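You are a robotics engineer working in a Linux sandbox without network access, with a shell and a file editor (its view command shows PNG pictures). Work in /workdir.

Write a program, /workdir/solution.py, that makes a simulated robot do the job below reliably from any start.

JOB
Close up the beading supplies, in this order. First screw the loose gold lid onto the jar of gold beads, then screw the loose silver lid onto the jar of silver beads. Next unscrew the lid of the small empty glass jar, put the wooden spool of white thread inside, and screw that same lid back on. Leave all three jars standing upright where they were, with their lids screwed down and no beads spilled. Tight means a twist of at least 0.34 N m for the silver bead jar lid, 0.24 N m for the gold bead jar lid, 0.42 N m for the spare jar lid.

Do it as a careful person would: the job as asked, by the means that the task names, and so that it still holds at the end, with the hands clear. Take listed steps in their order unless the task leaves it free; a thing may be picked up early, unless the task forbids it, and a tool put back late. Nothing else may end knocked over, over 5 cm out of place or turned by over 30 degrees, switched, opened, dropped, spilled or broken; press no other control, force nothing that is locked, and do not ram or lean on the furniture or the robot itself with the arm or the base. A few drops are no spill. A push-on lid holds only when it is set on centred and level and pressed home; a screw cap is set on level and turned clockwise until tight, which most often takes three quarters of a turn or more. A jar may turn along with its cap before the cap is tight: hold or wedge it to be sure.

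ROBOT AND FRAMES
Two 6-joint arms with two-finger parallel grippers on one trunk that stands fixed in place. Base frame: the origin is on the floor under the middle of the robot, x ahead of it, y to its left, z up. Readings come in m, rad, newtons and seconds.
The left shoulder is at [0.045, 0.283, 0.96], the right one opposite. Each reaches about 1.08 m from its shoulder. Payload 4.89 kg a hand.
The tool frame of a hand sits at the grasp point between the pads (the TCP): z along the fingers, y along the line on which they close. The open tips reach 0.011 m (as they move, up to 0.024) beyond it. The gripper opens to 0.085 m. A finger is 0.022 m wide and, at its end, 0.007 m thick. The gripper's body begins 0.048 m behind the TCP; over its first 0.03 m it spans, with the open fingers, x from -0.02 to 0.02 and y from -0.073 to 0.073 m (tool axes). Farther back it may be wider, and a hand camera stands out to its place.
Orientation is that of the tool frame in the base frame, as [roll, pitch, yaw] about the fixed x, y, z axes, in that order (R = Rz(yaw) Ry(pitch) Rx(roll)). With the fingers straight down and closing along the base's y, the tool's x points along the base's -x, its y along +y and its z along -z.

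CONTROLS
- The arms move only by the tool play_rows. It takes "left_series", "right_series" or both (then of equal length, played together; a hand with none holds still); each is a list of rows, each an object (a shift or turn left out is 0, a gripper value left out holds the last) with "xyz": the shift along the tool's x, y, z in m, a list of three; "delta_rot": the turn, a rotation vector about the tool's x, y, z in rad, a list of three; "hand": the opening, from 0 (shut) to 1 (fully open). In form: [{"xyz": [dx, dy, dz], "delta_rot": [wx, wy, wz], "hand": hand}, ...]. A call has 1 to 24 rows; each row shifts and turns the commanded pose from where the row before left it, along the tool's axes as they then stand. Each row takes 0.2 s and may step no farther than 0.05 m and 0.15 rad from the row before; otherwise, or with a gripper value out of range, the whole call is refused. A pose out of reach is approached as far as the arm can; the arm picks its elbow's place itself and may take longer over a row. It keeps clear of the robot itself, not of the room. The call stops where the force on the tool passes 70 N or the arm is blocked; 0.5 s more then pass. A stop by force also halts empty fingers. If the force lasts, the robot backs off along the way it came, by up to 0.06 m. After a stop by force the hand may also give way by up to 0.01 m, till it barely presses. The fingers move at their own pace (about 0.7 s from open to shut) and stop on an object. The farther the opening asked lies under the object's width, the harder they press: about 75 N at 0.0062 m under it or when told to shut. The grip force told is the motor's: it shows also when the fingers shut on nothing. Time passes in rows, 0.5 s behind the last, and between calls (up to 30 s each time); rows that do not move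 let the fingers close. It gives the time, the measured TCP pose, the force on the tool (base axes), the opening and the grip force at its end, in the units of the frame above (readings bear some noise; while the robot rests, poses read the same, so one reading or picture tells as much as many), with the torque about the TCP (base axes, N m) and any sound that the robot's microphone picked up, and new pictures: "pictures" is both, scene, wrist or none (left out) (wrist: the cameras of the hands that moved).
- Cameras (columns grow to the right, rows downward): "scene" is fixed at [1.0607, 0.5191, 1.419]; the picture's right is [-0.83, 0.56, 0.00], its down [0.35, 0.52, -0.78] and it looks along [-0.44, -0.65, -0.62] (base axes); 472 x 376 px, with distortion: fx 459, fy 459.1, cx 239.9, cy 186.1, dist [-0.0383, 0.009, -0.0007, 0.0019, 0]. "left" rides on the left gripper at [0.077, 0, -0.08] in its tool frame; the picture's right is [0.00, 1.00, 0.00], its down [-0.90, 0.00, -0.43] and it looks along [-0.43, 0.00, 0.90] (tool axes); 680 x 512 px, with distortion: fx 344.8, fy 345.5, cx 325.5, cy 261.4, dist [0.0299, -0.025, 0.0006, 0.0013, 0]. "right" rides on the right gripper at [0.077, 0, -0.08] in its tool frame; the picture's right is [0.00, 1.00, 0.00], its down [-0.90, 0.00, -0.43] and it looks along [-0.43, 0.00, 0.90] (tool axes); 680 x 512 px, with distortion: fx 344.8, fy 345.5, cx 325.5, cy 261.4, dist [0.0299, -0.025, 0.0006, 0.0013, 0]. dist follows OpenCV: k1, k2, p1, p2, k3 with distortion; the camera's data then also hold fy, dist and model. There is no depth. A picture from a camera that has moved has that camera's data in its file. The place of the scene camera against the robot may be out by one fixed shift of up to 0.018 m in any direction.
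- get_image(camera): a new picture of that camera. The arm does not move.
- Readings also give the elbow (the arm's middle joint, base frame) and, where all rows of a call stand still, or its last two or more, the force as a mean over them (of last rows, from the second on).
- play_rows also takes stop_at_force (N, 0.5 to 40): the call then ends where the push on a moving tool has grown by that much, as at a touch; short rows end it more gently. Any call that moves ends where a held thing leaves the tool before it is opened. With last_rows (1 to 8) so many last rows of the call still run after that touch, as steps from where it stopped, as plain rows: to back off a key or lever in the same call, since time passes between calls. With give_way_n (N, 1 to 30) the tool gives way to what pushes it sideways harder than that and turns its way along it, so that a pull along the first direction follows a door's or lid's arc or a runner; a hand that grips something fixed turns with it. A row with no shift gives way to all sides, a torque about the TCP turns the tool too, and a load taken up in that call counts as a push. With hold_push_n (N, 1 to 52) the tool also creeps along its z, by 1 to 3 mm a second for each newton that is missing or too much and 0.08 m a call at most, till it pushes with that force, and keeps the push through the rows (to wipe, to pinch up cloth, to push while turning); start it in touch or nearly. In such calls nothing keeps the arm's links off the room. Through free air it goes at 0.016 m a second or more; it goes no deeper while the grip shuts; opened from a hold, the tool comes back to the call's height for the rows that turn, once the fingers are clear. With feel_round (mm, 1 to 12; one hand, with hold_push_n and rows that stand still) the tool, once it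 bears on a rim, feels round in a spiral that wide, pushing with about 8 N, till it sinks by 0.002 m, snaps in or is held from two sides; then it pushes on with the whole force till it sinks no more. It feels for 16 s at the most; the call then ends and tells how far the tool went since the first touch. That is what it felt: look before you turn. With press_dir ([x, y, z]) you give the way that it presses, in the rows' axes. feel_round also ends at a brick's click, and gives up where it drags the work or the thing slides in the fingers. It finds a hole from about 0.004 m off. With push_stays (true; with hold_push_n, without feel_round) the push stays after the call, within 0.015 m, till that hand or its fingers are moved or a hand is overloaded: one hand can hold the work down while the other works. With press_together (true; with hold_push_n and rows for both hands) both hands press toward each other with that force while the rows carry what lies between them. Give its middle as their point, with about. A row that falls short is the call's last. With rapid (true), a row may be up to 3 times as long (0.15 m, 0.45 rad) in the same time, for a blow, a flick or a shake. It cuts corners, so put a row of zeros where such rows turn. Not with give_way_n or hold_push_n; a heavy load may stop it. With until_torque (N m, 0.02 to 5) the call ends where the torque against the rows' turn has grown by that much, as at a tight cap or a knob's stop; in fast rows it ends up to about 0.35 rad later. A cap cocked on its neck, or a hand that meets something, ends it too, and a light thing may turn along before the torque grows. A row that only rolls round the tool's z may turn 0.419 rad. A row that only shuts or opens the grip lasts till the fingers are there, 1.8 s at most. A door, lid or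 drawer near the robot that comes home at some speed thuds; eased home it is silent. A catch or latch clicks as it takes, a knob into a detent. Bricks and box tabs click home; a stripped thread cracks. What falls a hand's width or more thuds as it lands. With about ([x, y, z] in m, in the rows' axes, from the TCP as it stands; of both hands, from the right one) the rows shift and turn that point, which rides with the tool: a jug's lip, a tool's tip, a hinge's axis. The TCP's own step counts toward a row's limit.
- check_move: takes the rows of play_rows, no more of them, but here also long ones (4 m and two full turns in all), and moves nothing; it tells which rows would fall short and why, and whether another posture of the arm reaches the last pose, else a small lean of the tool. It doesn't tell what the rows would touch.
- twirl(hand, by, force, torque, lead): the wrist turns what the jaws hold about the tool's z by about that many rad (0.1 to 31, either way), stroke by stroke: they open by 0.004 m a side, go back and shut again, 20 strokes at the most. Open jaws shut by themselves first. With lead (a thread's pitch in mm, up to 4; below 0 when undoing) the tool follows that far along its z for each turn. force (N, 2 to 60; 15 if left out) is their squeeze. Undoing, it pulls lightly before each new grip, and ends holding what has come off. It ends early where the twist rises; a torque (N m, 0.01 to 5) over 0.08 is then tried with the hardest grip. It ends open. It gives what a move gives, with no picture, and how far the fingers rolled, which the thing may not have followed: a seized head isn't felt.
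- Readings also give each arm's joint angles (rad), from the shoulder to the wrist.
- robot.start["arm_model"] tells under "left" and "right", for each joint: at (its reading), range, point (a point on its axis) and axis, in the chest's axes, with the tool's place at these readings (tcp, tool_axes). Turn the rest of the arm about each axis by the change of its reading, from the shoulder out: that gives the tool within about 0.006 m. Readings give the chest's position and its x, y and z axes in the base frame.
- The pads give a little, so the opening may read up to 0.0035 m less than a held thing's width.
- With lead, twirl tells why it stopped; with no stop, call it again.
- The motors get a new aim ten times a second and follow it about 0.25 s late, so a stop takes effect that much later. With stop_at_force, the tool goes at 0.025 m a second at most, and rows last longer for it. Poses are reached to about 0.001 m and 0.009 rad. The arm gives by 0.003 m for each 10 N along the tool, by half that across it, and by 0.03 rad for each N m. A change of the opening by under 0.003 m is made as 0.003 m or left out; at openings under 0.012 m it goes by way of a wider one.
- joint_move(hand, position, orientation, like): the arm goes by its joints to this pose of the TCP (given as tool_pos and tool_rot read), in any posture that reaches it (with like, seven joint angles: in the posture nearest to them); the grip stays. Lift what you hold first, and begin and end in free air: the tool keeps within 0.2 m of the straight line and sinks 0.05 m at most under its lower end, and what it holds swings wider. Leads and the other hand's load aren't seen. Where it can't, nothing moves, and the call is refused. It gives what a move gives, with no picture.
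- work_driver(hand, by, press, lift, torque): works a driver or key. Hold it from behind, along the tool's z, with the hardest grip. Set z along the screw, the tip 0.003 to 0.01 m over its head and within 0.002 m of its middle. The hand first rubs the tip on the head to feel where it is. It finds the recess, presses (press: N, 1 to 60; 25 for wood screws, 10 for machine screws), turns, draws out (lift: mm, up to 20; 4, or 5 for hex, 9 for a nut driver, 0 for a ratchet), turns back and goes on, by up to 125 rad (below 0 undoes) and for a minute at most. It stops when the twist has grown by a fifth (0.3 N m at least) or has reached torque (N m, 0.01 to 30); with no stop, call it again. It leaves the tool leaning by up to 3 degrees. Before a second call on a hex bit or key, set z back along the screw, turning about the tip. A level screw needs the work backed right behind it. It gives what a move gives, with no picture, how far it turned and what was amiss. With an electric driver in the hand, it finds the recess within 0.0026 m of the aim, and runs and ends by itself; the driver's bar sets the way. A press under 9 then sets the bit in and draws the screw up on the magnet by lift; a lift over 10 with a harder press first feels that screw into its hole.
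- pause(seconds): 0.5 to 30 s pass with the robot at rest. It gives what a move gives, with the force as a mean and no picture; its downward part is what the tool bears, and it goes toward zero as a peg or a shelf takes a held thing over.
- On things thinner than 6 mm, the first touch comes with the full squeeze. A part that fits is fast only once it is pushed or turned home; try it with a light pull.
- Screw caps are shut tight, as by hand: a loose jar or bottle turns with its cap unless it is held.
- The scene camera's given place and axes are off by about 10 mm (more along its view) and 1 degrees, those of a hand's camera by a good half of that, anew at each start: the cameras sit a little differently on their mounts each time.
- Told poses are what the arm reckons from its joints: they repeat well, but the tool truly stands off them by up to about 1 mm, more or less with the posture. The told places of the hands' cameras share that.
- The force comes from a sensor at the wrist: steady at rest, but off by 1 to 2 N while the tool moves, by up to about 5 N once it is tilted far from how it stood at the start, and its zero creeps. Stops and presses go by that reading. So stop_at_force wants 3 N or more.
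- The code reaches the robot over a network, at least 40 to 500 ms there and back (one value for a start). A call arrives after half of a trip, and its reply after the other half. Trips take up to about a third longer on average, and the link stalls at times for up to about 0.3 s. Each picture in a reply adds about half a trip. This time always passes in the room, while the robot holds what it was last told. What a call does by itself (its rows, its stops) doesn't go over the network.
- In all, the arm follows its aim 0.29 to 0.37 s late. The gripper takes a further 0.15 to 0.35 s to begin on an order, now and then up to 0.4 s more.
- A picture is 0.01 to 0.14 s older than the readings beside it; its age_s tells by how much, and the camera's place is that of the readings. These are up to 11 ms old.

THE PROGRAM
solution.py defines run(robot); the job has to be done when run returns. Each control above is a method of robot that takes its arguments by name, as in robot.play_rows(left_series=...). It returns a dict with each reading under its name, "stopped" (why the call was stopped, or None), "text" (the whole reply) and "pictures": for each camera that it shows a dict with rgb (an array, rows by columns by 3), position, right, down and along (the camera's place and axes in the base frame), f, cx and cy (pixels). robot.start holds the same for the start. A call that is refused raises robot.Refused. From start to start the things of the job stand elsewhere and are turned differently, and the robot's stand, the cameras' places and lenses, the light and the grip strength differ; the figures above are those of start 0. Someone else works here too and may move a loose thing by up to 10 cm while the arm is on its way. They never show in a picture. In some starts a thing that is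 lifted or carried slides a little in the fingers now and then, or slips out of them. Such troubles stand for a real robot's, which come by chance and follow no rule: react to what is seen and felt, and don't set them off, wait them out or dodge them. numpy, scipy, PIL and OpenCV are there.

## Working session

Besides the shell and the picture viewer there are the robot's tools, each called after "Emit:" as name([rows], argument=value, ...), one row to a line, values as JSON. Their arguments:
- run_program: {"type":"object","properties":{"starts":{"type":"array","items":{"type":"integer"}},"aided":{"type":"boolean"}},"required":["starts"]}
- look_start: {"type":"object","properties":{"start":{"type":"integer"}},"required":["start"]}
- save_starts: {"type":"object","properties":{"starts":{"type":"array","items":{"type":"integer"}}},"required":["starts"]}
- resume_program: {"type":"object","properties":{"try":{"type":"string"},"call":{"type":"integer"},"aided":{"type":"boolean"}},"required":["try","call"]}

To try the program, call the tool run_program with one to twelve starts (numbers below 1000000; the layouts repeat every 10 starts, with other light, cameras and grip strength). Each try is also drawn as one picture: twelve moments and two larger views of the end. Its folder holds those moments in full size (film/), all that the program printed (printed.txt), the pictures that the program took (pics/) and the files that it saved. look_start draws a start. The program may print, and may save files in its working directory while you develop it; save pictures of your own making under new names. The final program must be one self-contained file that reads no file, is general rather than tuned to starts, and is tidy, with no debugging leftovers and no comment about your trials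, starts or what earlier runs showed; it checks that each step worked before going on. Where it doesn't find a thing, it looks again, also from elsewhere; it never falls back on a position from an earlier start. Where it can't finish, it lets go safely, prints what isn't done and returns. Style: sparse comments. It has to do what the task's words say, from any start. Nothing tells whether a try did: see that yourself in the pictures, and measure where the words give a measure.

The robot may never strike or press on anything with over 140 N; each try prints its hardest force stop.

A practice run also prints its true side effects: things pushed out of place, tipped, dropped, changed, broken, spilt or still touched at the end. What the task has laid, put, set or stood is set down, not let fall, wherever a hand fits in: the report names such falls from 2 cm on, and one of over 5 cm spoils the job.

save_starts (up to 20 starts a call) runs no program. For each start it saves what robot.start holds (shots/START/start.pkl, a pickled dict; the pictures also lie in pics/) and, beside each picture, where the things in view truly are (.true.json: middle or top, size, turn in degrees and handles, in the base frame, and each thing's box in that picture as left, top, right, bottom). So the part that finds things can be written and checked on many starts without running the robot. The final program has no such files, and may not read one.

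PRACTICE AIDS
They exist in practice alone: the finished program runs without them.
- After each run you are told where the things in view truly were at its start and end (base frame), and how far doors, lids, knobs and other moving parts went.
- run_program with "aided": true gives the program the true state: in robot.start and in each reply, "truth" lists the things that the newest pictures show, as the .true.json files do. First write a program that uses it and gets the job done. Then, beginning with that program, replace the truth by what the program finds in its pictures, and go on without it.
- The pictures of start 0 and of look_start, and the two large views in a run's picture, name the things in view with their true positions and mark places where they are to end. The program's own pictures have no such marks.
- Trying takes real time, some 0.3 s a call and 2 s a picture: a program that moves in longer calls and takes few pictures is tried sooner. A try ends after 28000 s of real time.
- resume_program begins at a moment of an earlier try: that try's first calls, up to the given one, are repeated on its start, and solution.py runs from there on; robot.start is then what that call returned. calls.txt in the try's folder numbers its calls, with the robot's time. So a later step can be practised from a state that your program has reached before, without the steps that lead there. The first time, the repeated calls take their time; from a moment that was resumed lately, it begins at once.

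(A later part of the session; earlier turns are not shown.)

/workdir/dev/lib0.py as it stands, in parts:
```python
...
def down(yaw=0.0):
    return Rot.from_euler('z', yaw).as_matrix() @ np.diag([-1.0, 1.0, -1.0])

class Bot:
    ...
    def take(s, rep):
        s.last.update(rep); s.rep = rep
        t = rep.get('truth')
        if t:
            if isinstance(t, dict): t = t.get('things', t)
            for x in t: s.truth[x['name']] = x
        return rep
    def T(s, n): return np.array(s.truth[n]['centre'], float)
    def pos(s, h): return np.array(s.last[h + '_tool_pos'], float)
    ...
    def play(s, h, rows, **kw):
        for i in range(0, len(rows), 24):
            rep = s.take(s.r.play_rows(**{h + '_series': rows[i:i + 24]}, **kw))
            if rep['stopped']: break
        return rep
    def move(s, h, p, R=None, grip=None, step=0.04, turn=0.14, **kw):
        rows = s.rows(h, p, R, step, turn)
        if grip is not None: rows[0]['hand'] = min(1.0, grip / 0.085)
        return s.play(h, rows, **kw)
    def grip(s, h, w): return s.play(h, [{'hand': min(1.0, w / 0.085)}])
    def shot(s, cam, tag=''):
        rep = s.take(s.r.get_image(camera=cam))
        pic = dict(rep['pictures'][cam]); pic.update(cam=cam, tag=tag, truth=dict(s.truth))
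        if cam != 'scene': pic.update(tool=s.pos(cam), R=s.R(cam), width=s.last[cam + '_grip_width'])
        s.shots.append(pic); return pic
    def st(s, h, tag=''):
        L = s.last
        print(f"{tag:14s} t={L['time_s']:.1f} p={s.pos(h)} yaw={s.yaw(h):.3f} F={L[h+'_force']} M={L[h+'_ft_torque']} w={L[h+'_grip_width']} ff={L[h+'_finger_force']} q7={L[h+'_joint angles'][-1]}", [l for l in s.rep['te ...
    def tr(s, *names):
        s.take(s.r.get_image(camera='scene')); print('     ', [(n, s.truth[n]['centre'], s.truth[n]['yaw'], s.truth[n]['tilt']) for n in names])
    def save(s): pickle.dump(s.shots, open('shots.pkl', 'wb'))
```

Emit:
resume_program(try="002_start0", call=38, aided=true)

```text
start 0: the program ran to its end; ended at 103 s after 56 calls; force stops 0; side effects: none; picture: runs/003_start0/film.png
truly, at the start (base frame, m): gold bead jar middle [0.706, -0.158, 0.791], turned 86.0 degrees; silver bead jar middle [0.887, -0.289, 0.791], turned -68.0 degrees; spare jar middle [0.8, 0.218, 0.791], turned -90.0 degrees; thread spool middle [0.72, 0.099, 0.771], turned 18.0 degrees; spare jar lid middle [0.8, 0.218, 0.829], turned -90.0 degrees; glue stick middle [0.77, 0.338, 0.798], turned -90.0 degrees; silver bead jar lid middle [0.75, -0.282, 0.757], turned -90.0 degrees; gold bead jar lid middle [0.75, -0.082, 0.757], turned -90.0 degrees
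truly, at the end (base frame, m): gold bead jar middle [0.71, -0.157, 0.791], turned -73.0 degrees; silver bead jar middle [0.887, -0.289, 0.791], turned -68.0 degrees; spare jar middle [0.806, 0.218, 0.791], turned -49.0 degrees; thread spool middle [0.72, 0.099, 0.771], turned 18.0 degrees; spare jar lid middle [0.806, 0.218, 0.829], turned -49.0 degrees; gold bead jar lid middle [0.71, -0.157, 0.829], turned -92.0 degrees; glue stick middle [0.77, 0.338, 0.798], turned -90.0 degrees; silver bead jar lid middle [0.75, -0.282, 0.757], turned -90.0 degrees; chipboard card middle [0.995, 0.345, 0.75], turned -87.0 degrees; album tie middle [1.043, 0.231, 0.752]; journal card middle [1.035, 0.129, 0.766], turned 114.0 degrees; red album page middle [1.044, 0.113, 0.766], turned to 180.5 degrees (shut 0.0, open 180.0); album cover middle [1.042, 0.113, 0.756], turned to 180.5 degrees (shut 0.0, open 180.0); album tie middle [1.062, 0.223, 0.752]; chipboard card middle [1.09, 0.35, 0.75], turned -94.0 degrees; chipboard tag middle [0.985, 0.48, 0.75], turned -2.0 degrees
truly, parts that move: red album page turns from 0 (shut) to 180 (open) degrees: 180.5 at the start, 180.5 to 180.5 on the way, 180.5 at the end; album cover turns from 0 (shut) to 180 (open) degrees: 180.5 at the start, 180.5 to 180.5 on the way, 180.5 at the end; striped album page turns from 0 (shut) to 180 (open) degrees: -0 at the start, -0 to -0 on the way, -0 at the end; olive album page turns from 0 (shut) to 180 (open) degrees: -0 at the start, -0 to -0 on the way, -0 at the end; brown album page turns from 0 (shut) to 180 (open) degrees: -0 at the start, -0 to -0 on the way, -0 at the end
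=[0.0, -0.03, 0.04] w=0.0597 ff=0.0 q7=1.587 []
      [('gold bead jar lid', [0.71, -0.157, 0.829], -92.0, 0), ('gold bead jar', [0.71, -0.157, 0.791], -73.0, 0)]
               t=82.3 p=[0.8003 0.218  0.9009] yaw=-1.001 F=[-0.2, 0.0, 0.5] M=[-0.02, -0.04, -0.01] w=0.0604 ff=0.0 q7=-0.909 []
               t=83.5 p=[0.8004 0.2181 0.8443] yaw=-0.999 F=[-0.4, -0.3, 1.2] M=[-0.01, -0.05, 0.0] w=0.0604 ff=0.0 q7=-0.908 []
shut           t=85.6 p=[0.8005 0.2182 0.8445] yaw=-0.997 F=[-0.3, -0.1, 1.1] M=[-0.03, -0.03, 0.0] w=0.0452 ff=72.6 q7=-0.908 []
press          t=87.9 p=[0.8015 0.2178 0.8443] yaw=-0.999 F=[-9.0, 0.8, 49.8] M=[-0.15, 0.43, -0.02] w=0.0452 ff=72.8 q7=-0.911 []
      [('spare jar lid', [0.802, 0.218, 0.829], -90.0, 0), ('spare jar', [0.802, 0.218, 0.791], -90.0, 0)]
turn0          t=89.3 p=[0.8019 0.2173 0.8443] yaw=-0.922 F=[-4.6, 1.5, 48.7] M=[-0.21, 0.45, -0.22] w=0.0452 ff=73.7 q7=-0.833 []
turn1          t=90.7 p=[0.803  0.2174 0.8442] yaw=-0.829 F=[-4.4, -1.2, 49.3] M=[-0.31, 0.21, -0.26] w=0.0452 ff=73.9 q7=-0.74 []
      [('spare jar lid', [0.803, 0.217, 0.829], -80.0, 0), ('spare jar', [0.803, 0.217, 0.791], -80.0, 0)]
turn2          t=92.0 p=[0.8032 0.2169 0.8442] yaw=-0.742 F=[-3.8, 1.3, 50.4] M=[-0.37, 0.22, -0.25] w=0.0452 ff=73.8 q7=-0.649 []
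turn3          t=93.3 p=[0.8034 0.2172 0.8442] yaw=-0.653 F=[-3.1, 0.3, 50.9] M=[-0.15, 0.2, -0.34] w=0.0452 ff=72.7 q7=-0.564 []
      [('spare jar lid', [0.804, 0.217, 0.829], -70.0, 0), ('spare jar', [0.804, 0.217, 0.791], -70.0, 0)]
turn4          t=94.8 p=[0.8037 0.2171 0.8442] yaw=-0.564 F=[-2.4, -0.1, 48.8] M=[-0.13, 0.14, -0.25] w=0.0452 ff=73.0 q7=-0.473 []
turn5          t=96.1 p=[0.804  0.2176 0.8442] yaw=-0.471 F=[-1.0, -1.8, 49.3] M=[0.09, 0.14, -0.26] w=0.0452 ff=73.6 q7=-0.382 []
      [('spare jar lid', [0.804, 0.218, 0.829], -60.0, 0), ('spare jar', [0.805, 0.218, 0.791], -60.0, 0)]
turn6          t=97.5 p=[0.8038 0.2178 0.8443] yaw=-0.382 F=[-1.2, 0.4, 50.0] M=[-0.11, 0.07, -0.32] w=0.0452 ff=72.6 q7=-0.293 []
turn7          t=98.9 p=[0.8038 0.2178 0.8442] yaw=-0.292 F=[-2.4, 1.8, 49.5] M=[0.06, 0.07, -0.35] w=0.0452 ff=72.5 q7=-0.201 []
      [('spare jar lid', [0.805, 0.218, 0.829], -49.0, 0), ('spare jar', [0.805, 0.218, 0.791], -49.0, 0)]
open           t=101.1 p=[0.8051 0.218  0.8444] yaw=-0.288 F=[-0.8, -0.1, 0.2] M=[0.01, -0.1, 0.0] w=0.0601 ff=0.1 q7=-0.197 []
      [('spare jar lid', [0.806, 0.218, 0.829], -49.0, 0), ('spare jar', [0.806, 0.218, 0.791], -49.0, 0)]
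```

```bash
cd /workdir; head -34 runs/003_start0/printed.txt | cut -c1-200
```

```text
               t=40.8 p=[ 0.7065 -0.1578  0.8452] yaw=-2.198 F=[-1.4, -1.2, 8.3] M=[0.13, 0.09, 0.05] w=0.0452 ff=43.5 q7=2.391 []
      [('gold bead jar lid', [0.706, -0.158, 0.829], 87.0, 0), ('gold bead jar', [0.707, -0.158, 0.792], 75.0, 0)]
open           t=43.5 p=[ 0.7064 -0.1578  0.8453] yaw=-2.200 F=[-0.4, -0.2, 0.0] M=[0.03, -0.08, 0.03] w=0.0601 ff=0.0 q7=2.391 []
back           t=46.2 p=[ 0.7064 -0.1574  0.8429] yaw=1.805 F=[-0.1, 0.0, 0.1] M=[0.03, -0.02, 0.02] w=0.0601 ff=0.1 q7=-1.611 []
shut           t=48.4 p=[ 0.7064 -0.1575  0.8432] yaw=1.805 F=[-0.1, -0.1, 0.4] M=[0.02, 0.01, 0.01] w=0.0452 ff=73.6 q7=-1.611 []
press          t=50.7 p=[ 0.7071 -0.1574  0.8428] yaw=1.805 F=[-7.8, -2.4, 49.3] M=[-0.09, 0.39, 0.01] w=0.0452 ff=74.2 q7=-1.611 []
      [('gold bead jar lid', [0.707, -0.158, 0.829], 87.0, 0), ('gold bead jar', [0.707, -0.158, 0.791], 75.0, 0)]
turn0          t=52.3 p=[ 0.7076 -0.1573  0.8425] yaw=1.608 F=[-8.1, -2.9, 51.0] M=[-0.12, 0.31, 0.04] w=0.0452 ff=73.6 q7=-1.414 []
turn1          t=53.8 p=[ 0.7078 -0.1571  0.8423] yaw=1.411 F=[-6.6, -1.1, 49.0] M=[-0.16, 0.24, 0.21] w=0.0452 ff=73.2 q7=-1.218 []
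      [('gold bead jar lid', [0.708, -0.158, 0.829], 64.0, 0), ('gold bead jar', [0.708, -0.158, 0.791], 74.0, 0)]
turn2          t=55.4 p=[ 0.7086 -0.1568  0.842 ] yaw=1.213 F=[-4.4, -0.3, 49.1] M=[0.02, 0.24, 0.28] w=0.0452 ff=73.8 q7=-1.021 []
turn3          t=56.9 p=[ 0.709  -0.1566  0.8419] yaw=1.014 F=[-2.1, 0.3, 50.1] M=[-0.06, 0.2, 0.35] w=0.0452 ff=74.1 q7=-0.82 []
      [('gold bead jar lid', [0.709, -0.157, 0.829], 41.0, 0), ('gold bead jar', [0.709, -0.157, 0.791], 60.0, 0)]
turn4          t=58.5 p=[ 0.7095 -0.1569  0.8418] yaw=0.814 F=[-2.5, -0.2, 49.8] M=[0.01, 0.17, 0.33] w=0.0452 ff=73.6 q7=-0.621 []
turn5          t=60.0 p=[ 0.7094 -0.1566  0.8416] yaw=0.615 F=[-1.9, -1.0, 50.0] M=[0.14, 0.1, 0.3] w=0.0452 ff=74.2 q7=-0.421 []
      [('gold bead jar lid', [0.709, -0.157, 0.829], 18.0, 0), ('gold bead jar', [0.709, -0.157, 0.791], 37.0, 0)]
turn6          t=61.6 p=[ 0.71   -0.1559  0.8414] yaw=0.414 F=[-2.7, -0.4, 50.4] M=[0.1, -0.01, 0.32] w=0.0452 ff=73.8 q7=-0.22 []
turn7          t=63.1 p=[ 0.7099 -0.1561  0.8413] yaw=0.215 F=[0.3, 0.4, 49.3] M=[0.04, 0.01, 0.31] w=0.0452 ff=73.9 q7=-0.021 []
      [('gold bead jar lid', [0.71, -0.156, 0.829], -4.0, 0), ('gold bead jar', [0.71, -0.156, 0.791], 15.0, 0)]
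turn8          t=64.7 p=[ 0.71   -0.1561  0.8411] yaw=0.016 F=[-0.3, 0.4, 51.0] M=[0.04, -0.05, 0.36] w=0.0452 ff=73.8 q7=0.178 []
turn9          t=66.2 p=[ 0.7104 -0.1562  0.8409] yaw=-0.183 F=[-1.3, -1.0, 51.9] M=[-0.06, -0.05, 0.34] w=0.0455 ff=74.1 q7=0.379 []
      [('gold bead jar lid', [0.71, -0.156, 0.829], -27.0, 0), ('gold bead jar', [0.71, -0.156, 0.791], -8.0, 0)]
turn10         t=67.8 p=[ 0.7108 -0.1565  0.8396] yaw=-0.386 F=[-0.2, -0.8, 48.2] M=[-0.08, 0.06, 0.28] w=0.0452 ff=72.5 q7=0.579 []
turn11         t=69.3 p=[ 0.7109 -0.1568  0.8388] yaw=-0.583 F=[-1.4, -1.3, 49.7] M=[-0.13, 0.06, 0.35] w=0.0452 ff=72.4 q7=0.777 []
      [('gold bead jar lid', [0.711, -0.157, 0.829], -49.0, 0), ('gold bead jar', [0.711, -0.157, 0.791], -29.0, 0)]
turn12         t=70.9 p=[ 0.7107 -0.1571  0.8386] yaw=-0.784 F=[0.8, -2.6, 49.7] M=[-0.14, 0.09, 0.32] w=0.0452 ff=71.8 q7=0.979 []
turn13         t=72.4 p=[ 0.7105 -0.1571  0.8378] yaw=-0.983 F=[-0.6, -1.4, 49.5] M=[-0.09, 0.17, 0.33] w=0.0452 ff=72.0 q7=1.176 []
      [('gold bead jar lid', [0.711, -0.157, 0.829], -71.0, 0), ('gold bead jar', [0.711, -0.157, 0.791], -52.0, 0)]
turn14         t=74.0 p=[ 0.7102 -0.1573  0.8369] yaw=-1.184 F=[1.0, -2.5, 47.1] M=[-0.05, 0.18, 0.28] w=0.0452 ff=72.2 q7=1.379 []
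turn15         t=75.5 p=[ 0.7098 -0.1573  0.8353] yaw=-1.383 F=[-1.6, -2.9, 48.4] M=[-0.05, 0.2, 0.34] w=0.0452 ff=71.8 q7=1.576 []
      [('gold bead jar lid', [0.71, -0.157, 0.829], -92.0, 0), ('gold bead jar', [0.71, -0.157, 0.791], -72.0, 0)]
               t=76.5 p=[ 0.7095 -0.1575  0.8354] yaw=-1.393 F=[2.8, 0.1, 28.1] M=[0.02, -0.06, 0.12] w=0.0452 ff=71.4 q7=1.585 []
open           t=78.6 p=[ 0.7095 -0.1575  0.8356] yaw=-1.393 F=[-0.3, 0.0, 0.6] M=[0.0, -0.03, 0.04] w=0.0597 ff=0.0 q7=1.587 []
      [('gold bead jar lid', [0.71, -0.157, 0.829], -92.0, 0), ('gold bead jar', [0.71, -0.157, 0.791], -73.0, 0)]
```

```bash
cd /workdir/dev; cat > e3.py <<'E'
def run(robot):
    b = Bot(robot); h = 'right'
    N = ('gold bead jar lid', 'gold bead jar')
    lid = b.T(N[0]); jar = b.T(N[1])
    b.move(h, [lid[0], lid[1], 0.90], down(0), grip=0.065)
    b.move(h, [lid[0], lid[1], 0.773], down(0)); b.move(h, [lid[0], lid[1], 0.773], down(0))
    b.grip(h, 0.040); b.st(h, 'grip')
    b.move(h, [lid[0], lid[1], 0.88], down(0))
    for off in ([0.0015, 0], [0, -0.002], [-0.003, 0], [0, 0.004], [0.005, 0], [-0.007, 0]):
        b.tr(*N); jar = b.T(N[1]); q = jar[:2] + off
        print('off', off)
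        b.move(h, [*q, 0.865], down(1.5)); b.move(h, [*q, 0.863], down(1.5))
        b.move(h, [*q, 0.84], down(1.5), stop_at_force=4, step=0.003); b.st(h, 'touch'); b.tr(*N)
        b.play(h, [{}] * 6, hold_push_n=10); b.st(h, 'press'); b.tr(*N)
        b.play(h, [{'delta_rot': [0, 0, -0.1]}] * 5, hold_push_n=10); b.st(h, 'ccw'); b.tr(*N)
        b.move(h, b.pos(h) + [0, 0, 0.02], step=0.005); b.st(h, 'up')
    b.tr(*N); jar = b.T(N[1]); q = jar[:2] + [0.004, 0.002]
    b.move(h, [*q, 0.865], down(1.5)); b.move(h, [*q, 0.863], down(1.5))
    b.move(h, [*q, 0.84], down(1.5), stop_at_force=4, step=0.003); b.st(h, 'touch'); b.tr(*N)
    b.play(h, [{}] * 6, hold_push_n=10, feel_round=6); b.st(h, 'feel'); b.tr(*N)
    for i in range(6):
        b.play(h, [{'delta_rot': [0, 0, 0.2]}] * 3, hold_push_n=10); b.st(h, f'turn{i}'); b.tr(*N)
    b.grip(h, 0.06); b.move(h, b.pos(h) + [0, 0, 0.1])
    h = 'left'; N = ('thread spool', 'spare jar')
    sp = b.T(N[0])
    b.move(h, [sp[0], sp[1], 0.90], down(0), grip=0.045); b.shot(h)
    b.move(h, [sp[0], sp[1], 0.8105], down(0)); b.move(h, [sp[0], sp[1], 0.8105], down(0)); b.shot(h)
    b.grip(h, 0.025); b.st(h, 'spool'); b.shot(h)
    b.move(h, [sp[0], sp[1], 0.92], down(0)); b.shot(h); b.st(h)
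    b.move(h, [sp[0], sp[1], 0.8105], down(0)); b.grip(h, 0.045);  b.move(h, [sp[0], sp[1], 0.92], down(0)); b.tr(*N)
    for w in (0.085, 0.06, 0.046, 0.028, 0.0):
        b.move(h, [0.72, 0.02, 0.79], down(0), grip=w); b.grip(h, w)
        b.move(h, [0.72, 0.02, 0.75], stop_at_force=4, step=0.003); b.st(h, f'tip {w}')
        b.move(h, [0.72, 0.02, 0.79], down(0))
    b.move(h, [0.72, 0.02, 0.95], down(0))
    b.save()
E
cat lib0.py e3.py > ../solution.py
```

```text
(no output)
```

Emit:
run_program(starts=[0], aided=true)

```text
start 0: the program ran to its end; ended at 142 s after 120 calls; force stops 0; side effects: gold bead jar/cap on the floor; picture: runs/004_start0/film.png
truly, at the start (base frame, m): gold bead jar middle [0.706, -0.158, 0.791], turned 86.0 degrees; silver bead jar middle [0.887, -0.289, 0.791], turned -68.0 degrees; spare jar middle [0.8, 0.218, 0.791], turned -90.0 degrees; thread spool middle [0.72, 0.099, 0.771], turned 18.0 degrees; spare jar lid middle [0.8, 0.218, 0.829], turned -90.0 degrees; glue stick middle [0.77, 0.338, 0.798], turned -90.0 degrees; silver bead jar lid middle [0.75, -0.282, 0.757], turned -90.0 degrees; gold bead jar lid middle [0.75, -0.082, 0.757], turned -90.0 degrees
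truly, at the end (base frame, m): gold bead jar middle [0.727, -0.138, 0.791], turned 10.0 degrees; silver bead jar middle [0.887, -0.289, 0.791], turned -68.0 degrees; spare jar middle [0.8, 0.218, 0.791], turned -90.0 degrees; thread spool middle [0.721, 0.101, 0.771], turned 18.0 degrees; silver bead jar lid middle [0.75, -0.282, 0.757], turned -90.0 degrees; spare jar lid middle [0.8, 0.218, 0.829], turned -90.0 degrees; glue stick middle [0.77, 0.338, 0.798], turned -90.0 degrees; journal card middle [1.035, 0.129, 0.766], turned 114.0 degrees; red album page middle [1.044, 0.113, 0.766], turned to 180.5 degrees (shut 0.0, open 180.0); album cover middle [1.042, 0.113, 0.756], turned to 180.5 degrees (shut 0.0, open 180.0); album tie middle [1.059, -0.157, 0.753]; album tie middle [1.078, -0.18, 0.753]; striped album page middle [1.11, -0.033, 0.782], turned to -0.0 degrees (shut 0.0, open 180.0); olive album page middle [1.107, -0.033, 0.773], turned to -0.0 degrees (shut 0.0, open 180.0); brown album page middle [1.108, -0.033, 0.764], turned to -0.0 degrees (shut 0.0, open 180.0); paper bag album middle [1.106, -0.03, 0.767], turned -66.0 degrees
truly, parts that move: red album page turns from 0 (shut) to 180 (open) degrees: 180.5 at the start, 180.5 to 180.5 on the way, 180.5 at the end; album cover turns from 0 (shut) to 180 (open) degrees: 180.5 at the start, 180.5 to 180.5 on the way, 180.5 at the end; striped album page turns from 0 (shut) to 180 (open) degrees: -0 at the start, -0 to -0 on the way, -0 at the end; olive album page turns from 0 (shut) to 180 (open) degrees: -0 at the start, -0 to -0 on the way, -0 at the end; brown album page turns from 0 (shut) to 180 (open) degrees: -0 at the start, -0 to -0 on the way, -0 at the end
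8565] yaw=-0.896 F=[-0.8, 1.0, 8.7] M=[0.16, -0.03, 0.05] w=0.0455 ff=43.7 q7=1.089 []
      [('gold bead jar lid', [0.71, -0.154, 0.84], -141.0, 2), ('gold bead jar', [0.711, -0.136, 0.792], 56.0, 2)]
turn4          t=95.5 p=[ 0.7105 -0.1544  0.8565] yaw=-1.500 F=[-0.5, 1.8, 10.3] M=[0.13, -0.17, 0.05] w=0.0455 ff=43.8 q7=1.693 []
      [('gold bead jar lid', [0.711, -0.154, 0.84], -176.0, 3), ('gold bead jar', [0.722, -0.138, 0.792], 23.0, 2)]
turn5          t=97.0 p=[ 0.7109 -0.1546  0.8561] yaw=-2.096 F=[-1.0, 1.4, 10.4] M=[0.15, -0.16, 0.04] w=0.0455 ff=43.3 q7=2.29 []
      [('gold bead jar lid', [0.711, -0.154, 0.84], 150.0, 3), ('gold bead jar', [0.727, -0.139, 0.792], 10.0, 1)]
spool          t=105.8 p=[0.7196 0.0989 0.8101] yaw=0.000 F=[-0.8, 0.5, 1.0] M=[-0.11, -0.11, -0.01] w=0.0281 ff=18.9 q7=0.269 []
               t=107.2 p=[0.7195 0.0988 0.9202] yaw=0.000 F=[0.1, 0.5, 0.2] M=[-0.08, 0.02, -0.02] w=0.0281 ff=19.1 q7=0.269 []
      [('thread spool', [0.721, 0.101, 0.771], 18.0, 0), ('spare jar', [0.8, 0.218, 0.791], -90.0, 0)]
tip 0.085      t=116.8 p=[0.7198 0.02   0.7609] yaw=-0.000 F=[-0.6, -0.2, 1.6] M=[-0.04, -0.1, 0.0] w=0.0848 ff=0.3 q7=0.37 ["stopped in row 12 (left hand): the force on the tool changed by as much as was asked; the commanded pose now lies on the row's line, as far along as the tool got"]
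tip 0.06       t=122.7 p=[0.7199 0.0202 0.7685] yaw=-0.000 F=[-1.0, 0.3, 2.2] M=[-0.07, -0.13, 0.01] w=0.0607 ff=0.1 q7=0.37 ["stopped in row 10 (left hand): the force on the tool changed by as much as was asked; the commanded pose now lies on the row's line, as far along as the tool got"]
tip 0.046      t=128.4 p=[0.7204 0.0201 0.7717] yaw=0.001 F=[-0.1, 0.6, 1.1] M=[-0.09, -0.01, 0.01] w=0.0455 ff=0.0 q7=0.372 ["stopped in row 9 (left hand): the force on the tool changed by as much as was asked; the commanded pose now lies on the row's line, as far along as the tool got"]
tip 0.028      t=134.0 p=[0.7199 0.0199 0.7736] yaw=0.000 F=[0.4, 0.0, 1.8] M=[-0.01, 0.03, -0.01] w=0.0277 ff=0.0 q7=0.37 ["stopped in row 8 (left hand): the force on the tool changed by as much as was asked; the commanded pose now lies on the row's line, as far along as the tool got"]
tip 0.0        t=139.5 p=[0.7199 0.02   0.774 ] yaw=0.000 F=[0.1, 0.1, 1.5] M=[-0.05, 0.0, 0.01] w=0.0 ff=60.2 q7=0.37 ["stopped in row 8 (left hand): the force on the tool changed by as much as was asked; the commanded pose now lies on the row's line, as far along as the tool got"]
```

```bash
cd /workdir; cat runs/004_start0/printed.txt | sed -e "s/gold bead //g; s/stopped in row.*//; s/ff=.*q7=[-0-9.]*//" | cut -c1-330
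```

```text
grip           t=6.8 p=[ 0.7506 -0.082   0.7739] yaw=-0.000 F=[0.1, -0.2, 0.2] M=[0.04, 0.0, 0.01] w=0.0455  []
      [('jar lid', [0.749, -0.082, 0.863], -90.0, 1), ('jar', [0.706, -0.158, 0.791], 86.0, 0)]
off [0.0015, 0]
touch          t=13.4 p=[ 0.7077 -0.1577  0.8569] yaw=1.505 F=[-0.2, -0.1, 1.1] M=[0.01, -0.01, 0.02] w=0.0455  ["
      [('jar lid', [0.708, -0.158, 0.841], -4.0, 0), ('jar', [0.706, -0.158, 0.791], 86.0, 0)]
press          t=15.4 p=[ 0.7076 -0.1578  0.8568] yaw=1.505 F=[-0.1, 1.2, 10.4] M=[0.03, 0.23, 0.01] w=0.0455  []
      [('jar lid', [0.708, -0.158, 0.84], -4.0, 0), ('jar', [0.706, -0.158, 0.791], 86.0, 0)]
ccw            t=17.2 p=[ 0.7074 -0.1572  0.8566] yaw=1.997 F=[-0.1, 1.5, 10.8] M=[-0.01, 0.21, -0.01] w=0.0455  []
      [('jar lid', [0.707, -0.158, 0.84], 24.0, 0), ('jar', [0.705, -0.159, 0.792], 98.0, 1)]
up             t=19.0 p=[ 0.7072 -0.1583  0.8722] yaw=1.999 F=[-0.4, -0.1, -0.2] M=[0.04, -0.07, 0.01] w=0.0455  []
      [('jar lid', [0.707, -0.159, 0.856], 24.0, 0), ('jar', [0.706, -0.159, 0.791], 98.0, 0)]
off [0, -0.002]
touch          t=22.9 p=[ 0.7059 -0.1609  0.857 ] yaw=1.498 F=[-0.1, -0.2, 1.5] M=[0.03, -0.02, 0.02] w=0.0455  ["
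      [('jar lid', [0.706, -0.162, 0.841], -4.0, 1), ('jar', [0.706, -0.159, 0.791], 98.0, 0)]
press          t=24.9 p=[ 0.7064 -0.1605  0.8567] yaw=1.500 F=[-1.7, -0.8, 10.7] M=[0.09, 0.19, 0.05] w=0.0455  []
      [('jar lid', [0.707, -0.161, 0.84], -4.0, 1), ('jar', [0.706, -0.158, 0.792], 98.0, 0)]
ccw            t=26.8 p=[ 0.7058 -0.1599  0.8565] yaw=1.997 F=[-0.4, 1.1, 9.3] M=[0.11, 0.19, -0.04] w=0.0455  []
      [('jar lid', [0.706, -0.16, 0.84], 24.0, 1), ('jar', [0.704, -0.159, 0.792], 121.0, 0)]
up             t=28.6 p=[ 0.7058 -0.161   0.872 ] yaw=1.997 F=[-0.2, 0.0, -0.4] M=[0.02, -0.04, 0.0] w=0.0455  []
      [('jar lid', [0.706, -0.162, 0.856], 24.0, 1), ('jar', [0.705, -0.159, 0.791], 121.0, 0)]
off [-0.003, 0]
touch          t=32.8 p=[ 0.7026 -0.1586  0.8567] yaw=1.501 F=[0.0, -0.1, 1.4] M=[0.02, -0.02, 0.03] w=0.0455  ["
      [('jar lid', [0.703, -0.159, 0.84], -4.0, 1), ('jar', [0.705, -0.159, 0.791], 121.0, 0)]
press          t=34.7 p=[ 0.7026 -0.1586  0.8564] yaw=1.501 F=[-0.5, -0.5, 9.6] M=[-0.07, -0.21, 0.01] w=0.0455  []
      [('jar lid', [0.703, -0.159, 0.84], -4.0, 1), ('jar', [0.705, -0.159, 0.792], 121.0, 0)]
ccw            t=36.5 p=[ 0.7036 -0.159   0.8561] yaw=1.995 F=[1.0, -0.3, 11.5] M=[0.1, -0.27, -0.02] w=0.0455  []
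      [('jar lid', [0.704, -0.16, 0.84], 24.0, 1), ('jar', [0.706, -0.159, 0.791], 145.0, 0)]
up             t=38.3 p=[ 0.7018 -0.1588  0.8704] yaw=1.997 F=[-0.2, -0.2, 0.1] M=[0.07, -0.05, 0.0] w=0.0455  []
      [('jar lid', [0.702, -0.159, 0.854], 24.0, 0), ('jar', [0.705, -0.159, 0.791], 145.0, 0)]
off [0, 0.004]
touch          t=42.3 p=[ 0.7051 -0.1548  0.8569] yaw=1.503 F=[-0.2, 0.0, 1.4] M=[-0.01, 0.02, 0.01] w=0.0455  ["
      [('jar lid', [0.705, -0.155, 0.841], -4.0, 0), ('jar', [0.705, -0.159, 0.791], 145.0, 0)]
press          t=44.3 p=[ 0.7054 -0.1548  0.8567] yaw=1.503 F=[-1.3, 0.0, 10.2] M=[-0.17, 0.17, 0.0] w=0.0455  []
      [('jar lid', [0.705, -0.156, 0.84], -4.0, 0), ('jar', [0.705, -0.159, 0.791], 145.0, 0)]
ccw            t=46.1 p=[ 0.7045 -0.1541  0.8566] yaw=1.997 F=[-1.8, 1.0, 11.2] M=[-0.16, 0.17, -0.05] w=0.0455  []
      [('jar lid', [0.705, -0.155, 0.84], 24.0, 1), ('jar', [0.705, -0.16, 0.791], 151.0, 0)]
up             t=47.9 p=[ 0.7043 -0.1547  0.8719] yaw=1.999 F=[-0.6, -0.2, -0.3] M=[0.06, -0.09, -0.01] w=0.0455  []
      [('jar lid', [0.705, -0.155, 0.856], 24.0, 1), ('jar', [0.705, -0.16, 0.791], 151.0, 0)]
off [0.005, 0]
touch          t=51.9 p=[ 0.7103 -0.1595  0.8569] yaw=1.501 F=[0.1, -0.3, 0.8] M=[0.06, 0.0, 0.01] w=0.0455  ["
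      [('jar lid', [0.71, -0.16, 0.841], -4.0, 0), ('jar', [0.706, -0.16, 0.791], 151.0, 0)]
press          t=53.9 p=[ 0.7105 -0.1594  0.8568] yaw=1.501 F=[-1.9, -0.9, 10.7] M=[0.01, 0.21, 0.01] w=0.0455  []
      [('jar lid', [0.711, -0.16, 0.841], -4.0, 0), ('jar', [0.706, -0.16, 0.791], 151.0, 0)]
ccw            t=55.7 p=[ 0.711  -0.1594  0.8566] yaw=1.996 F=[-1.0, 1.3, 10.1] M=[-0.04, 0.11, -0.04] w=0.0455  []
      [('jar lid', [0.711, -0.16, 0.84], 24.0, 0), ('jar', [0.705, -0.161, 0.791], 157.0, 0)]
up             t=57.5 p=[ 0.7102 -0.1604  0.8723] yaw=1.999 F=[-0.2, -0.1, -0.5] M=[0.04, -0.03, 0.02] w=0.0455  []
      [('jar lid', [0.711, -0.161, 0.856], 25.0, 0), ('jar', [0.705, -0.161, 0.791], 157.0, 0)]
off [-0.007, 0]
touch          t=61.4 p=[ 0.698  -0.1613  0.857 ] yaw=1.498 F=[-0.4, 0.1, 1.3] M=[-0.03, -0.04, 0.02] w=0.0455  ["
      [('jar lid', [0.698, -0.162, 0.841], -4.0, 0), ('jar', [0.705, -0.161, 0.791], 157.0, 0)]
press          t=63.4 p=[ 0.6982 -0.161   0.8567] yaw=1.498 F=[-0.9, -0.4, 9.1] M=[-0.1, -0.05, 0.02] w=0.0455  []
      [('jar lid', [0.698, -0.162, 0.84], -4.0, 0), ('jar', [0.705, -0.161, 0.792], 157.0, 0)]
ccw            t=65.2 p=[ 0.6987 -0.161   0.8565] yaw=1.997 F=[1.0, -0.8, 10.7] M=[-0.01, -0.19, -0.03] w=0.0455  []
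      [('jar lid', [0.699, -0.162, 0.84], 24.0, 1), ('jar', [0.706, -0.159, 0.791], 166.0, 0)]
up             t=67.0 p=[ 0.6975 -0.1607  0.8717] yaw=1.997 F=[-0.2, 0.0, -0.3] M=[0.03, -0.05, 0.0] w=0.0455  []
      [('jar lid', [0.698, -0.161, 0.856], 24.0, 1), ('jar', [0.706, -0.16, 0.791], 166.0, 0)]
touch          t=71.0 p=[ 0.7104 -0.1575  0.857 ] yaw=1.503 F=[-0.4, -0.1, 1.4] M=[0.04, -0.02, 0.05] w=0.0455  ["
      [('jar lid', [0.71, -0.158, 0.841], -4.0, 0), ('jar', [0.706, -0.16, 0.791], 166.0, 0)]
feel           t=88.4 p=[ 0.7107 -0.1568  0.8579] yaw=1.503 F=[2.1, -2.5, 7.9] M=[-0.17, 0.01, 0.06] w=0.0455  ['the right tool went since the first touch: [0.0003, 0.0007, 0.0013]']
      [('jar lid', [0.711, -0.157, 0.842], -4.0, 1), ('jar', [0.702, -0.16, 0.793], 165.0, 4)]
turn0          t=89.8 p=[ 0.7097 -0.1555  0.8567] yaw=0.903 F=[-0.8, -1.1, 9.1] M=[0.1, 0.14, 0.06] w=0.0455  []
      [('jar lid', [0.709, -0.156, 0.841], -38.0, 2), ('jar', [0.696, -0.153, 0.792], 137.0, 2)]
turn1          t=91.2 p=[ 0.7095 -0.1546  0.8568] yaw=0.304 F=[-2.6, -0.2, 11.4] M=[0.12, 0.1, 0.06] w=0.0455  []
      [('jar lid', [0.709, -0.155, 0.841], -73.0, 2), ('jar', [0.698, -0.144, 0.792], 105.0, 2)]
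turn2          t=92.6 p=[ 0.71   -0.1547  0.8568] yaw=-0.296 F=[-1.6, 1.1, 10.6] M=[0.23, -0.05, 0.06] w=0.0455  []
      [('jar lid', [0.71, -0.154, 0.841], -107.0, 2), ('jar', [0.706, -0.138, 0.792], 72.0, 2)]
turn3          t=94.0 p=[ 0.71   -0.1544  0.8565] yaw=-0.896 F=[-0.8, 1.0, 8.7] M=[0.16, -0.03, 0.05] w=0.0455  []
      [('jar lid', [0.71, -0.154, 0.84], -141.0, 2), ('jar', [0.711, -0.136, 0.792], 56.0, 2)]
turn4          t=95.5 p=[ 0.7105 -0.1544  0.8565] yaw=-1.500 F=[-0.5, 1.8, 10.3] M=[0.13, -0.17, 0.05] w=0.0455  []
      [('jar lid', [0.711, -0.154, 0.84], -176.0, 3), ('jar', [0.722, -0.138, 0.792], 23.0, 2)]
turn5          t=97.0 p=[ 0.7109 -0.1546  0.8561] yaw=-2.096 F=[-1.0, 1.4, 10.4] M=[0.15, -0.16, 0.04] w=0.0455  []
      [('jar lid', [0.711, -0.154, 0.84], 150.0, 3), ('jar', [0.727, -0.139, 0.792], 10.0, 1)]
spool          t=105.8 p=[0.7196 0.0989 0.8101] yaw=0.000 F=[-0.8, 0.5, 1.0] M=[-0.11, -0.11, -0.01] w=0.0281  []
               t=107.2 p=[0.7195 0.0988 0.9202] yaw=0.000 F=[0.1, 0.5, 0.2] M=[-0.08, 0.02, -0.02] w=0.0281  []
      [('thread spool', [0.721, 0.101, 0.771], 18.0, 0), ('spare jar', [0.8, 0.218, 0.791], -90.0, 0)]
tip 0.085      t=116.8 p=[0.7198 0.02   0.7609] yaw=-0.000 F=[-0.6, -0.2, 1.6] M=[-0.04, -0.1, 0.0] w=0.0848  ["
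tip 0.06       t=122.7 p=[0.7199 0.0202 0.7685] yaw=-0.000 F=[-1.0, 0.3, 2.2] M=[-0.07, -0.13, 0.01] w=0.0607  ["
tip 0.046      t=128.4 p=[0.7204 0.0201 0.7717] yaw=0.001 F=[-0.1, 0.6, 1.1] M=[-0.09, -0.01, 0.01] w=0.0455  ["
tip 0.028      t=134.0 p=[0.7199 0.0199 0.7736] yaw=0.000 F=[0.4, 0.0, 1.8] M=[-0.01, 0.03, -0.01] w=0.0277  ["
tip 0.0        t=139.5 p=[0.7199 0.02   0.774 ] yaw=0.000 F=[0.1, 0.1, 1.5] M=[-0.05, 0.0, 0.01] w=0.0  ["
```

```bash
cd /workdir/dev; cat >> lib0.py <<'E'

def side_rot(az, tilt):
    t = np.array([math.cos(tilt) * math.cos(az), math.cos(tilt) * math.sin(az), -math.sin(tilt)])
    x = np.array([math.sin(tilt) * math.cos(az), math.sin(tilt) * math.sin(az), math.cos(tilt)])
    return np.column_stack([x, np.cross(t, x), t])

def ik(h, p, R, flip):
    sg = 1.0 if h == 'right' else -1.0
    B = np.array([0.06, -0.42 * sg, 0.96]); t = R[:, 2]
    c = np.asarray(p) - 0.242 * t - B
    rho = math.hypot(c[0], c[1]); phi = math.atan2(c[1], c[0]) - sg * math.asin(0.134 / rho)
    u = np.array([math.cos(phi), math.sin(phi), 0]); v = np.array([-u[1], u[0], 0])
    w = np.cross(v, t) * (1 if flip else -1); s6 = np.linalg.norm(w); w /= s6
    k = c - 0.1 * w; r, z = k @ u, k[2]; d = math.hypot(r, z)
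    if d > 0.817: return None
    q4 = math.acos((d * d - 0.425 ** 2 - 0.392 ** 2) / (2 * 0.425 * 0.392))
    q2 = math.atan2(r, z) - math.atan2(0.392 * math.sin(q4), 0.425 + 0.392 * math.cos(q4))
    q5 = q2 + q4 + math.atan2(w[2], w @ u)
    q6 = math.atan2(s6 * (-1 if flip else 1), sg * (t @ v))
    q7 = sg * math.atan2(np.cross(-w, R[:, 0]) @ t, -w @ R[:, 0])
    return [sg * phi, q2, 0.0, q4, q5, q6, q7]
def rpy(R): return Rot.from_matrix(R).as_euler('xyz').tolist()
E
cat > t.py <<'E'
exec(open('lib0.py').read())
import pickle
d=pickle.load(open('../shots/0/start.pkl','rb'))
def fk(h,q):
    m=d['arm_model'][h]; p=np.array(m['tcp']); R=np.array(m['tool_axes']).T
    for i in reversed(range(7)):
        a=np.array(m['axis'][i]); 
        if not a.any(): continue
        G=Rot.from_rotvec(a/np.linalg.norm(a)*(q[i]-m['at'][i])).as_matrix(); o=np.array(m['point'][i])
        p=o+G@(p-o); R=G@R
    return p+[0,0,0.96],R
for h in ('left','right'):
    print(np.array(ik(h,d[h+'_tool_pos'],Rot.from_euler('xyz',d[h+'_tool_rot']).as_matrix(),False)), d[h+'_joint angles'])
    for R,fl in ((down(0.7),False),(side_rot(-0.9,0.25),True),(side_rot(0.5,0.25),True),(side_rot(0.5,0.5),False)):
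        q=ik(h,[0.7,-0.05,0.8],R,fl); p,R2=fk(h,q); print(np.array(q),p,np.abs(R-R2).max())
E
python3 t.py
cat > e4.py <<'E'
def jm(b, h, p, R, flip):
    q = ik(h, p, R, flip)
    try:
        b.take(b.r.joint_move(hand=h, position=list(map(float, p)), orientation=rpy(R), like=q)); b.st(h, 'jm'); print(np.array(q), b.last[h + '_joint angles']); return True
    except b.r.Refused as e: print('refused', e); return False
def chk(b, h, rows):
    rep = b.r.check_move(**{h + '_series': rows}); print('   check:', {k: v for k, v in rep.items() if k not in ('truth', 'pictures', 'text')})
def run(robot):
    b = Bot(robot); h = 'left'
    N = ('gold bead jar lid', 'gold bead jar')
    lid = b.T(N[0]); jar = b.T(N[1])
    b.move('right', [0.6, -0.45, 1.05], down(0))
    if not jm(b, h, [0.66, 0.15, 1.05], side_rot(-0.7, 0.26), True):
        jm(b, h, [0.62, 0.08, 1.1], side_rot(-1.45, 0.3), False)
        jm(b, h, [0.66, 0.15, 1.05], side_rot(-0.7, 0.26), True)
    b.shot('scene'); b.shot(h)
    R = side_rot(-0.7, 0.26); t = R[:, 2]; P = np.array([jar[0], jar[1], 0.788]) - 0.005 * t
    b.move(h, P - 0.08 * t + [0, 0, 0.12], R); b.st(h); b.shot(h)
    b.move(h, P - 0.08 * t, R); b.st(h); b.shot(h)
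    b.move(h, P, R, step=0.02); b.st(h); b.shot(h)
    b.grip(h, 0.048); b.st(h, 'hold'); b.shot(h); b.tr(*N)
    h = 'right'
    y0 = -0.7 + math.pi
    for yaw in (y0 - 1.57, y0 - 0.8):
        b.move(h, [jar[0], jar[1], 0.98], down(yaw), grip=0.05); b.st(h)
        chk(b, h, [{'xyz': [0, 0, 0.135]}])
    b.shot(h)
    b.move(h, [jar[0], jar[1], 0.86], down(yaw), step=0.02); b.st(h); b.shot(h); b.shot('left'); b.shot('scene')
    chk(b, h, [{'delta_rot': [0, 0, 0.2]}] * 24)
    chk(b, h, [{'delta_rot': [0, 0, -0.2]}] * 12)
    chk(b, h, [{'xyz': [0, 0, 0.017]}] + [{'delta_rot': [0, 0, 0.2]}] * 23)
    chk(b, h, [{'xyz': [0, 0, 0.017]}] + [{'delta_rot': [0, 0, -0.2]}] * 12)
    for i in range(10):
        tgt = np.array([jar[0] + 0.0007 * (i // 2), jar[1] - 0.0004 * (i // 2), 0.86])
        b.move(h, tgt, down(yaw)); print('err', 1000 * (b.pos(h) - tgt), Rot.from_matrix(down(yaw).T @ b.R(h)).as_rotvec())
    b.save()
E
cat lib0.py e4.py > ../solution.py
```

```text
[0.1065 0.152  0.     1.6534 1.8055 1.5692 0.1059] [0.106, 0.152, 0.0, 1.655, 1.806, 1.569, 0.106]
[0.4639 0.9061 0.     1.1423 2.0483 1.5708 1.1639] [ 0.6999 -0.05    0.8001] 0.00010169209211955572
[ 0.2883  0.8448  0.      1.5468  0.5184 -0.9807 -0.1718] [ 0.7  -0.05  0.8 ] 4.0480079852467377e-05
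[ 0.7446  1.2963  0.      0.6318 -0.3155 -2.7334  0.6315] [ 0.7    -0.05    0.8001] 0.000132729987350486
[ 0.7155  1.0857  0.      1.3403  2.993   2.5371 -2.2294] [ 0.7    -0.0502  0.8   ] 0.00015001848234488644
[0.0875 0.1555 0.     1.6005 1.756  1.5702 0.0881] [0.087, 0.155, 0.0, 1.599, 1.756, 1.571, 0.089]
[ 0.3419  0.7875  0.      1.3727  2.1602  1.5708 -0.3581] [ 0.7    -0.0499  0.8   ] 0.0001147632400031462Traceback (most recent call last):
  File "/workdir/dev/t.py", line 15, in <module>
    q=ik(h,[0.7,-0.05,0.8],R,fl); p,R2=fk(h,q); print(np.array(q),p,np.abs(R-R2).max())
                                       ~~^^^^^
  File "/workdir/dev/t.py", line 9, in fk
    G=Rot.from_rotvec(a/np.linalg.norm(a)*(q[i]-m['at'][i])).as_matrix(); o=np.array(m['point'][i])
                                           ~^^^
TypeError: 'NoneType' object is not subscriptable
```

Emit:
run_program(starts=[0], aided=true)

```text
start 0: the program ran to its end; ended at 30 s after 36 calls; force stops 0; side effects: gold bead jar is still touched; picture: runs/005_start0/film.png
truly, at the start (base frame, m): gold bead jar middle [0.706, -0.158, 0.791], turned 86.0 degrees; silver bead jar middle [0.887, -0.289, 0.791], turned -68.0 degrees; spare jar middle [0.8, 0.218, 0.791], turned -90.0 degrees; thread spool middle [0.72, 0.099, 0.771], turned 18.0 degrees; spare jar lid middle [0.8, 0.218, 0.829], turned -90.0 degrees; glue stick middle [0.77, 0.338, 0.798], turned -90.0 degrees; silver bead jar lid middle [0.75, -0.282, 0.757], turned -90.0 degrees; gold bead jar lid middle [0.75, -0.082, 0.757], turned -90.0 degrees
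truly, at the end (base frame, m): gold bead jar middle [0.706, -0.158, 0.791], turned 86.0 degrees; silver bead jar middle [0.887, -0.289, 0.791], turned -68.0 degrees; spare jar middle [0.8, 0.218, 0.791], turned -90.0 degrees; thread spool middle [0.72, 0.099, 0.771], turned 18.0 degrees; gold bead jar lid middle [0.75, -0.082, 0.757], turned -90.0 degrees; silver bead jar lid middle [0.75, -0.282, 0.757], turned -90.0 degrees; album tie middle [1.059, -0.157, 0.753]; album tie middle [1.078, -0.18, 0.753]; spare jar lid middle [0.8, 0.218, 0.829], turned -90.0 degrees; grid craft mat middle [1.109, -0.179, 0.751], turned -90.0 degrees; rubber stamp middle [0.975, -0.475, 0.764], turned -84.0 degrees; olive album page middle [1.107, -0.033, 0.773], turned to -0.0 degrees (shut 0.0, open 180.0); paper bag album middle [1.106, -0.03, 0.767], turned -66.0 degrees; brown album page middle [1.108, -0.033, 0.764], turned to -0.0 degrees (shut 0.0, open 180.0); striped album page middle [1.11, -0.033, 0.782], turned to -0.0 degrees (shut 0.0, open 180.0); album cover middle [1.042, 0.113, 0.756], turned to 180.5 degrees (shut 0.0, open 180.0)
truly, parts that move: olive album page turns from 0 (shut) to 180 (open) degrees: -0 at the start, -0 to -0 on the way, -0 at the end; brown album page turns from 0 (shut) to 180 (open) degrees: -0 at the start, -0 to -0 on the way, -0 at the end; striped album page turns from 0 (shut) to 180 (open) degrees: -0 at the start, -0 to -0 on the way, -0 at the end; album cover turns from 0 (shut) to 180 (open) degrees: 180.5 at the start, 180.5 to 180.5 on the way, 180.5 at the end
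           t=8.1 p=[ 0.6439 -0.1059  0.9297] yaw=2.446 F=[-1.1, 3.6, 1.2] M=[0.02, 0.03, -0.31] w=0.0851 ff=0.0 q7=-0.051 []
               t=9.5 p=[ 0.6427 -0.1049  0.8103] yaw=2.444 F=[-2.2, 2.1, 0.6] M=[0.03, -0.07, -0.03] w=0.0851 ff=0.0 q7=-0.051 []
               t=11.3 p=[ 0.7022 -0.1553  0.7893] yaw=2.435 F=[-1.8, 3.5, 0.8] M=[-0.04, -0.03, -0.21] w=0.0851 ff=0.0 q7=-0.047 []
hold           t=13.6 p=[ 0.7021 -0.1551  0.7892] yaw=2.435 F=[-1.6, 3.5, 0.8] M=[-0.04, -0.02, -0.22] w=0.0531 ff=44.6 q7=-0.047 []
      [('gold bead jar lid', [0.75, -0.082, 0.757], -90.0, 0), ('gold bead jar', [0.706, -0.158, 0.791], 86.0, 0)]
               t=16.2 p=[ 0.7059 -0.1577  0.979 ] yaw=0.875 F=[-0.1, -0.5, 0.3] M=[0.1, -0.05, 0.02] w=0.0505 ff=0.1 q7=-0.682 []
   check: {'stopped': None, 'every row is in reach': ''}
               t=18.2 p=[ 0.7058 -0.1581  0.9804] yaw=1.644 F=[-0.4, 0.0, 0.6] M=[0.02, -0.06, 0.0] w=0.0505 ff=0.1 q7=-1.452 []
   check: {'stopped': None, 'every row is in reach': ''}
               t=20.4 p=[ 0.706  -0.1579  0.8605] yaw=1.641 F=[0.2, 0.1, 0.8] M=[-0.01, 0.0, 0.04] w=0.0505 ff=0.0 q7=-1.449 []
   check: {'stopped': None, 'right hand would fall short': 'row 23, 24 (row 23: joint 6 at its end (1 is at the shoulder); short by 0.001 m and 0.087 rad; another posture of the arm reaches the last pose)'}
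   check: {'stopped': None, 'right hand would fall short': 'row 9, 10, 11, 12 (row 9: joint 6 at its end (1 is at the shoulder); short by 0.001 m and 0.192 rad; another posture of the arm reaches the last pose)'}
   check: {'stopped': None, 'right hand would fall short': 'row 24 (row 24: joint 6 at its end (1 is at the shoulder); short by 0.001 m and 0.087 rad; no clear posture reaches the last pose from here; it does with the tool turned by [0.262, 0.052, 0.0] rad about the base axes)'}
   check: {'stopped': None, 'right hand would fall short': 'row 10, 11, 12, 13 (row 10: joint 6 at its end (1 is at the shoulder); short by 0.001 m and 0.192 rad; another posture of the arm reaches the last pose)'}
err [ 0.1  0.  -0.3] [0.0026 0.002  0.001 ]
err [ 0.1  0.  -0.1] [-0.0056 -0.005   0.001 ]
err [ 0.   0.1 -0.1] [0.0016 0.002  0.001 ]
err [ 0.   0.1 -0.1] [0.0016 0.002  0.001 ]
err [ 0.  -0.3  1. ] [0.0016 0.002  0.001 ]
err [ 0.1 -0.2 -0.4] [-0.0056 -0.005   0.001 ]
err [-0.6  0.2 -0.5] [0.0016 0.002  0.001 ]
err [ 0.2 -0.2  0.8] [0.0016 0.     0.001 ]
err [ 0.   1.  -0.4] [ 0.0016 -0.     -0.008 ]
err [ 0.3 -0.4 -0.6] [0.0016 0.     0.001 ]
```

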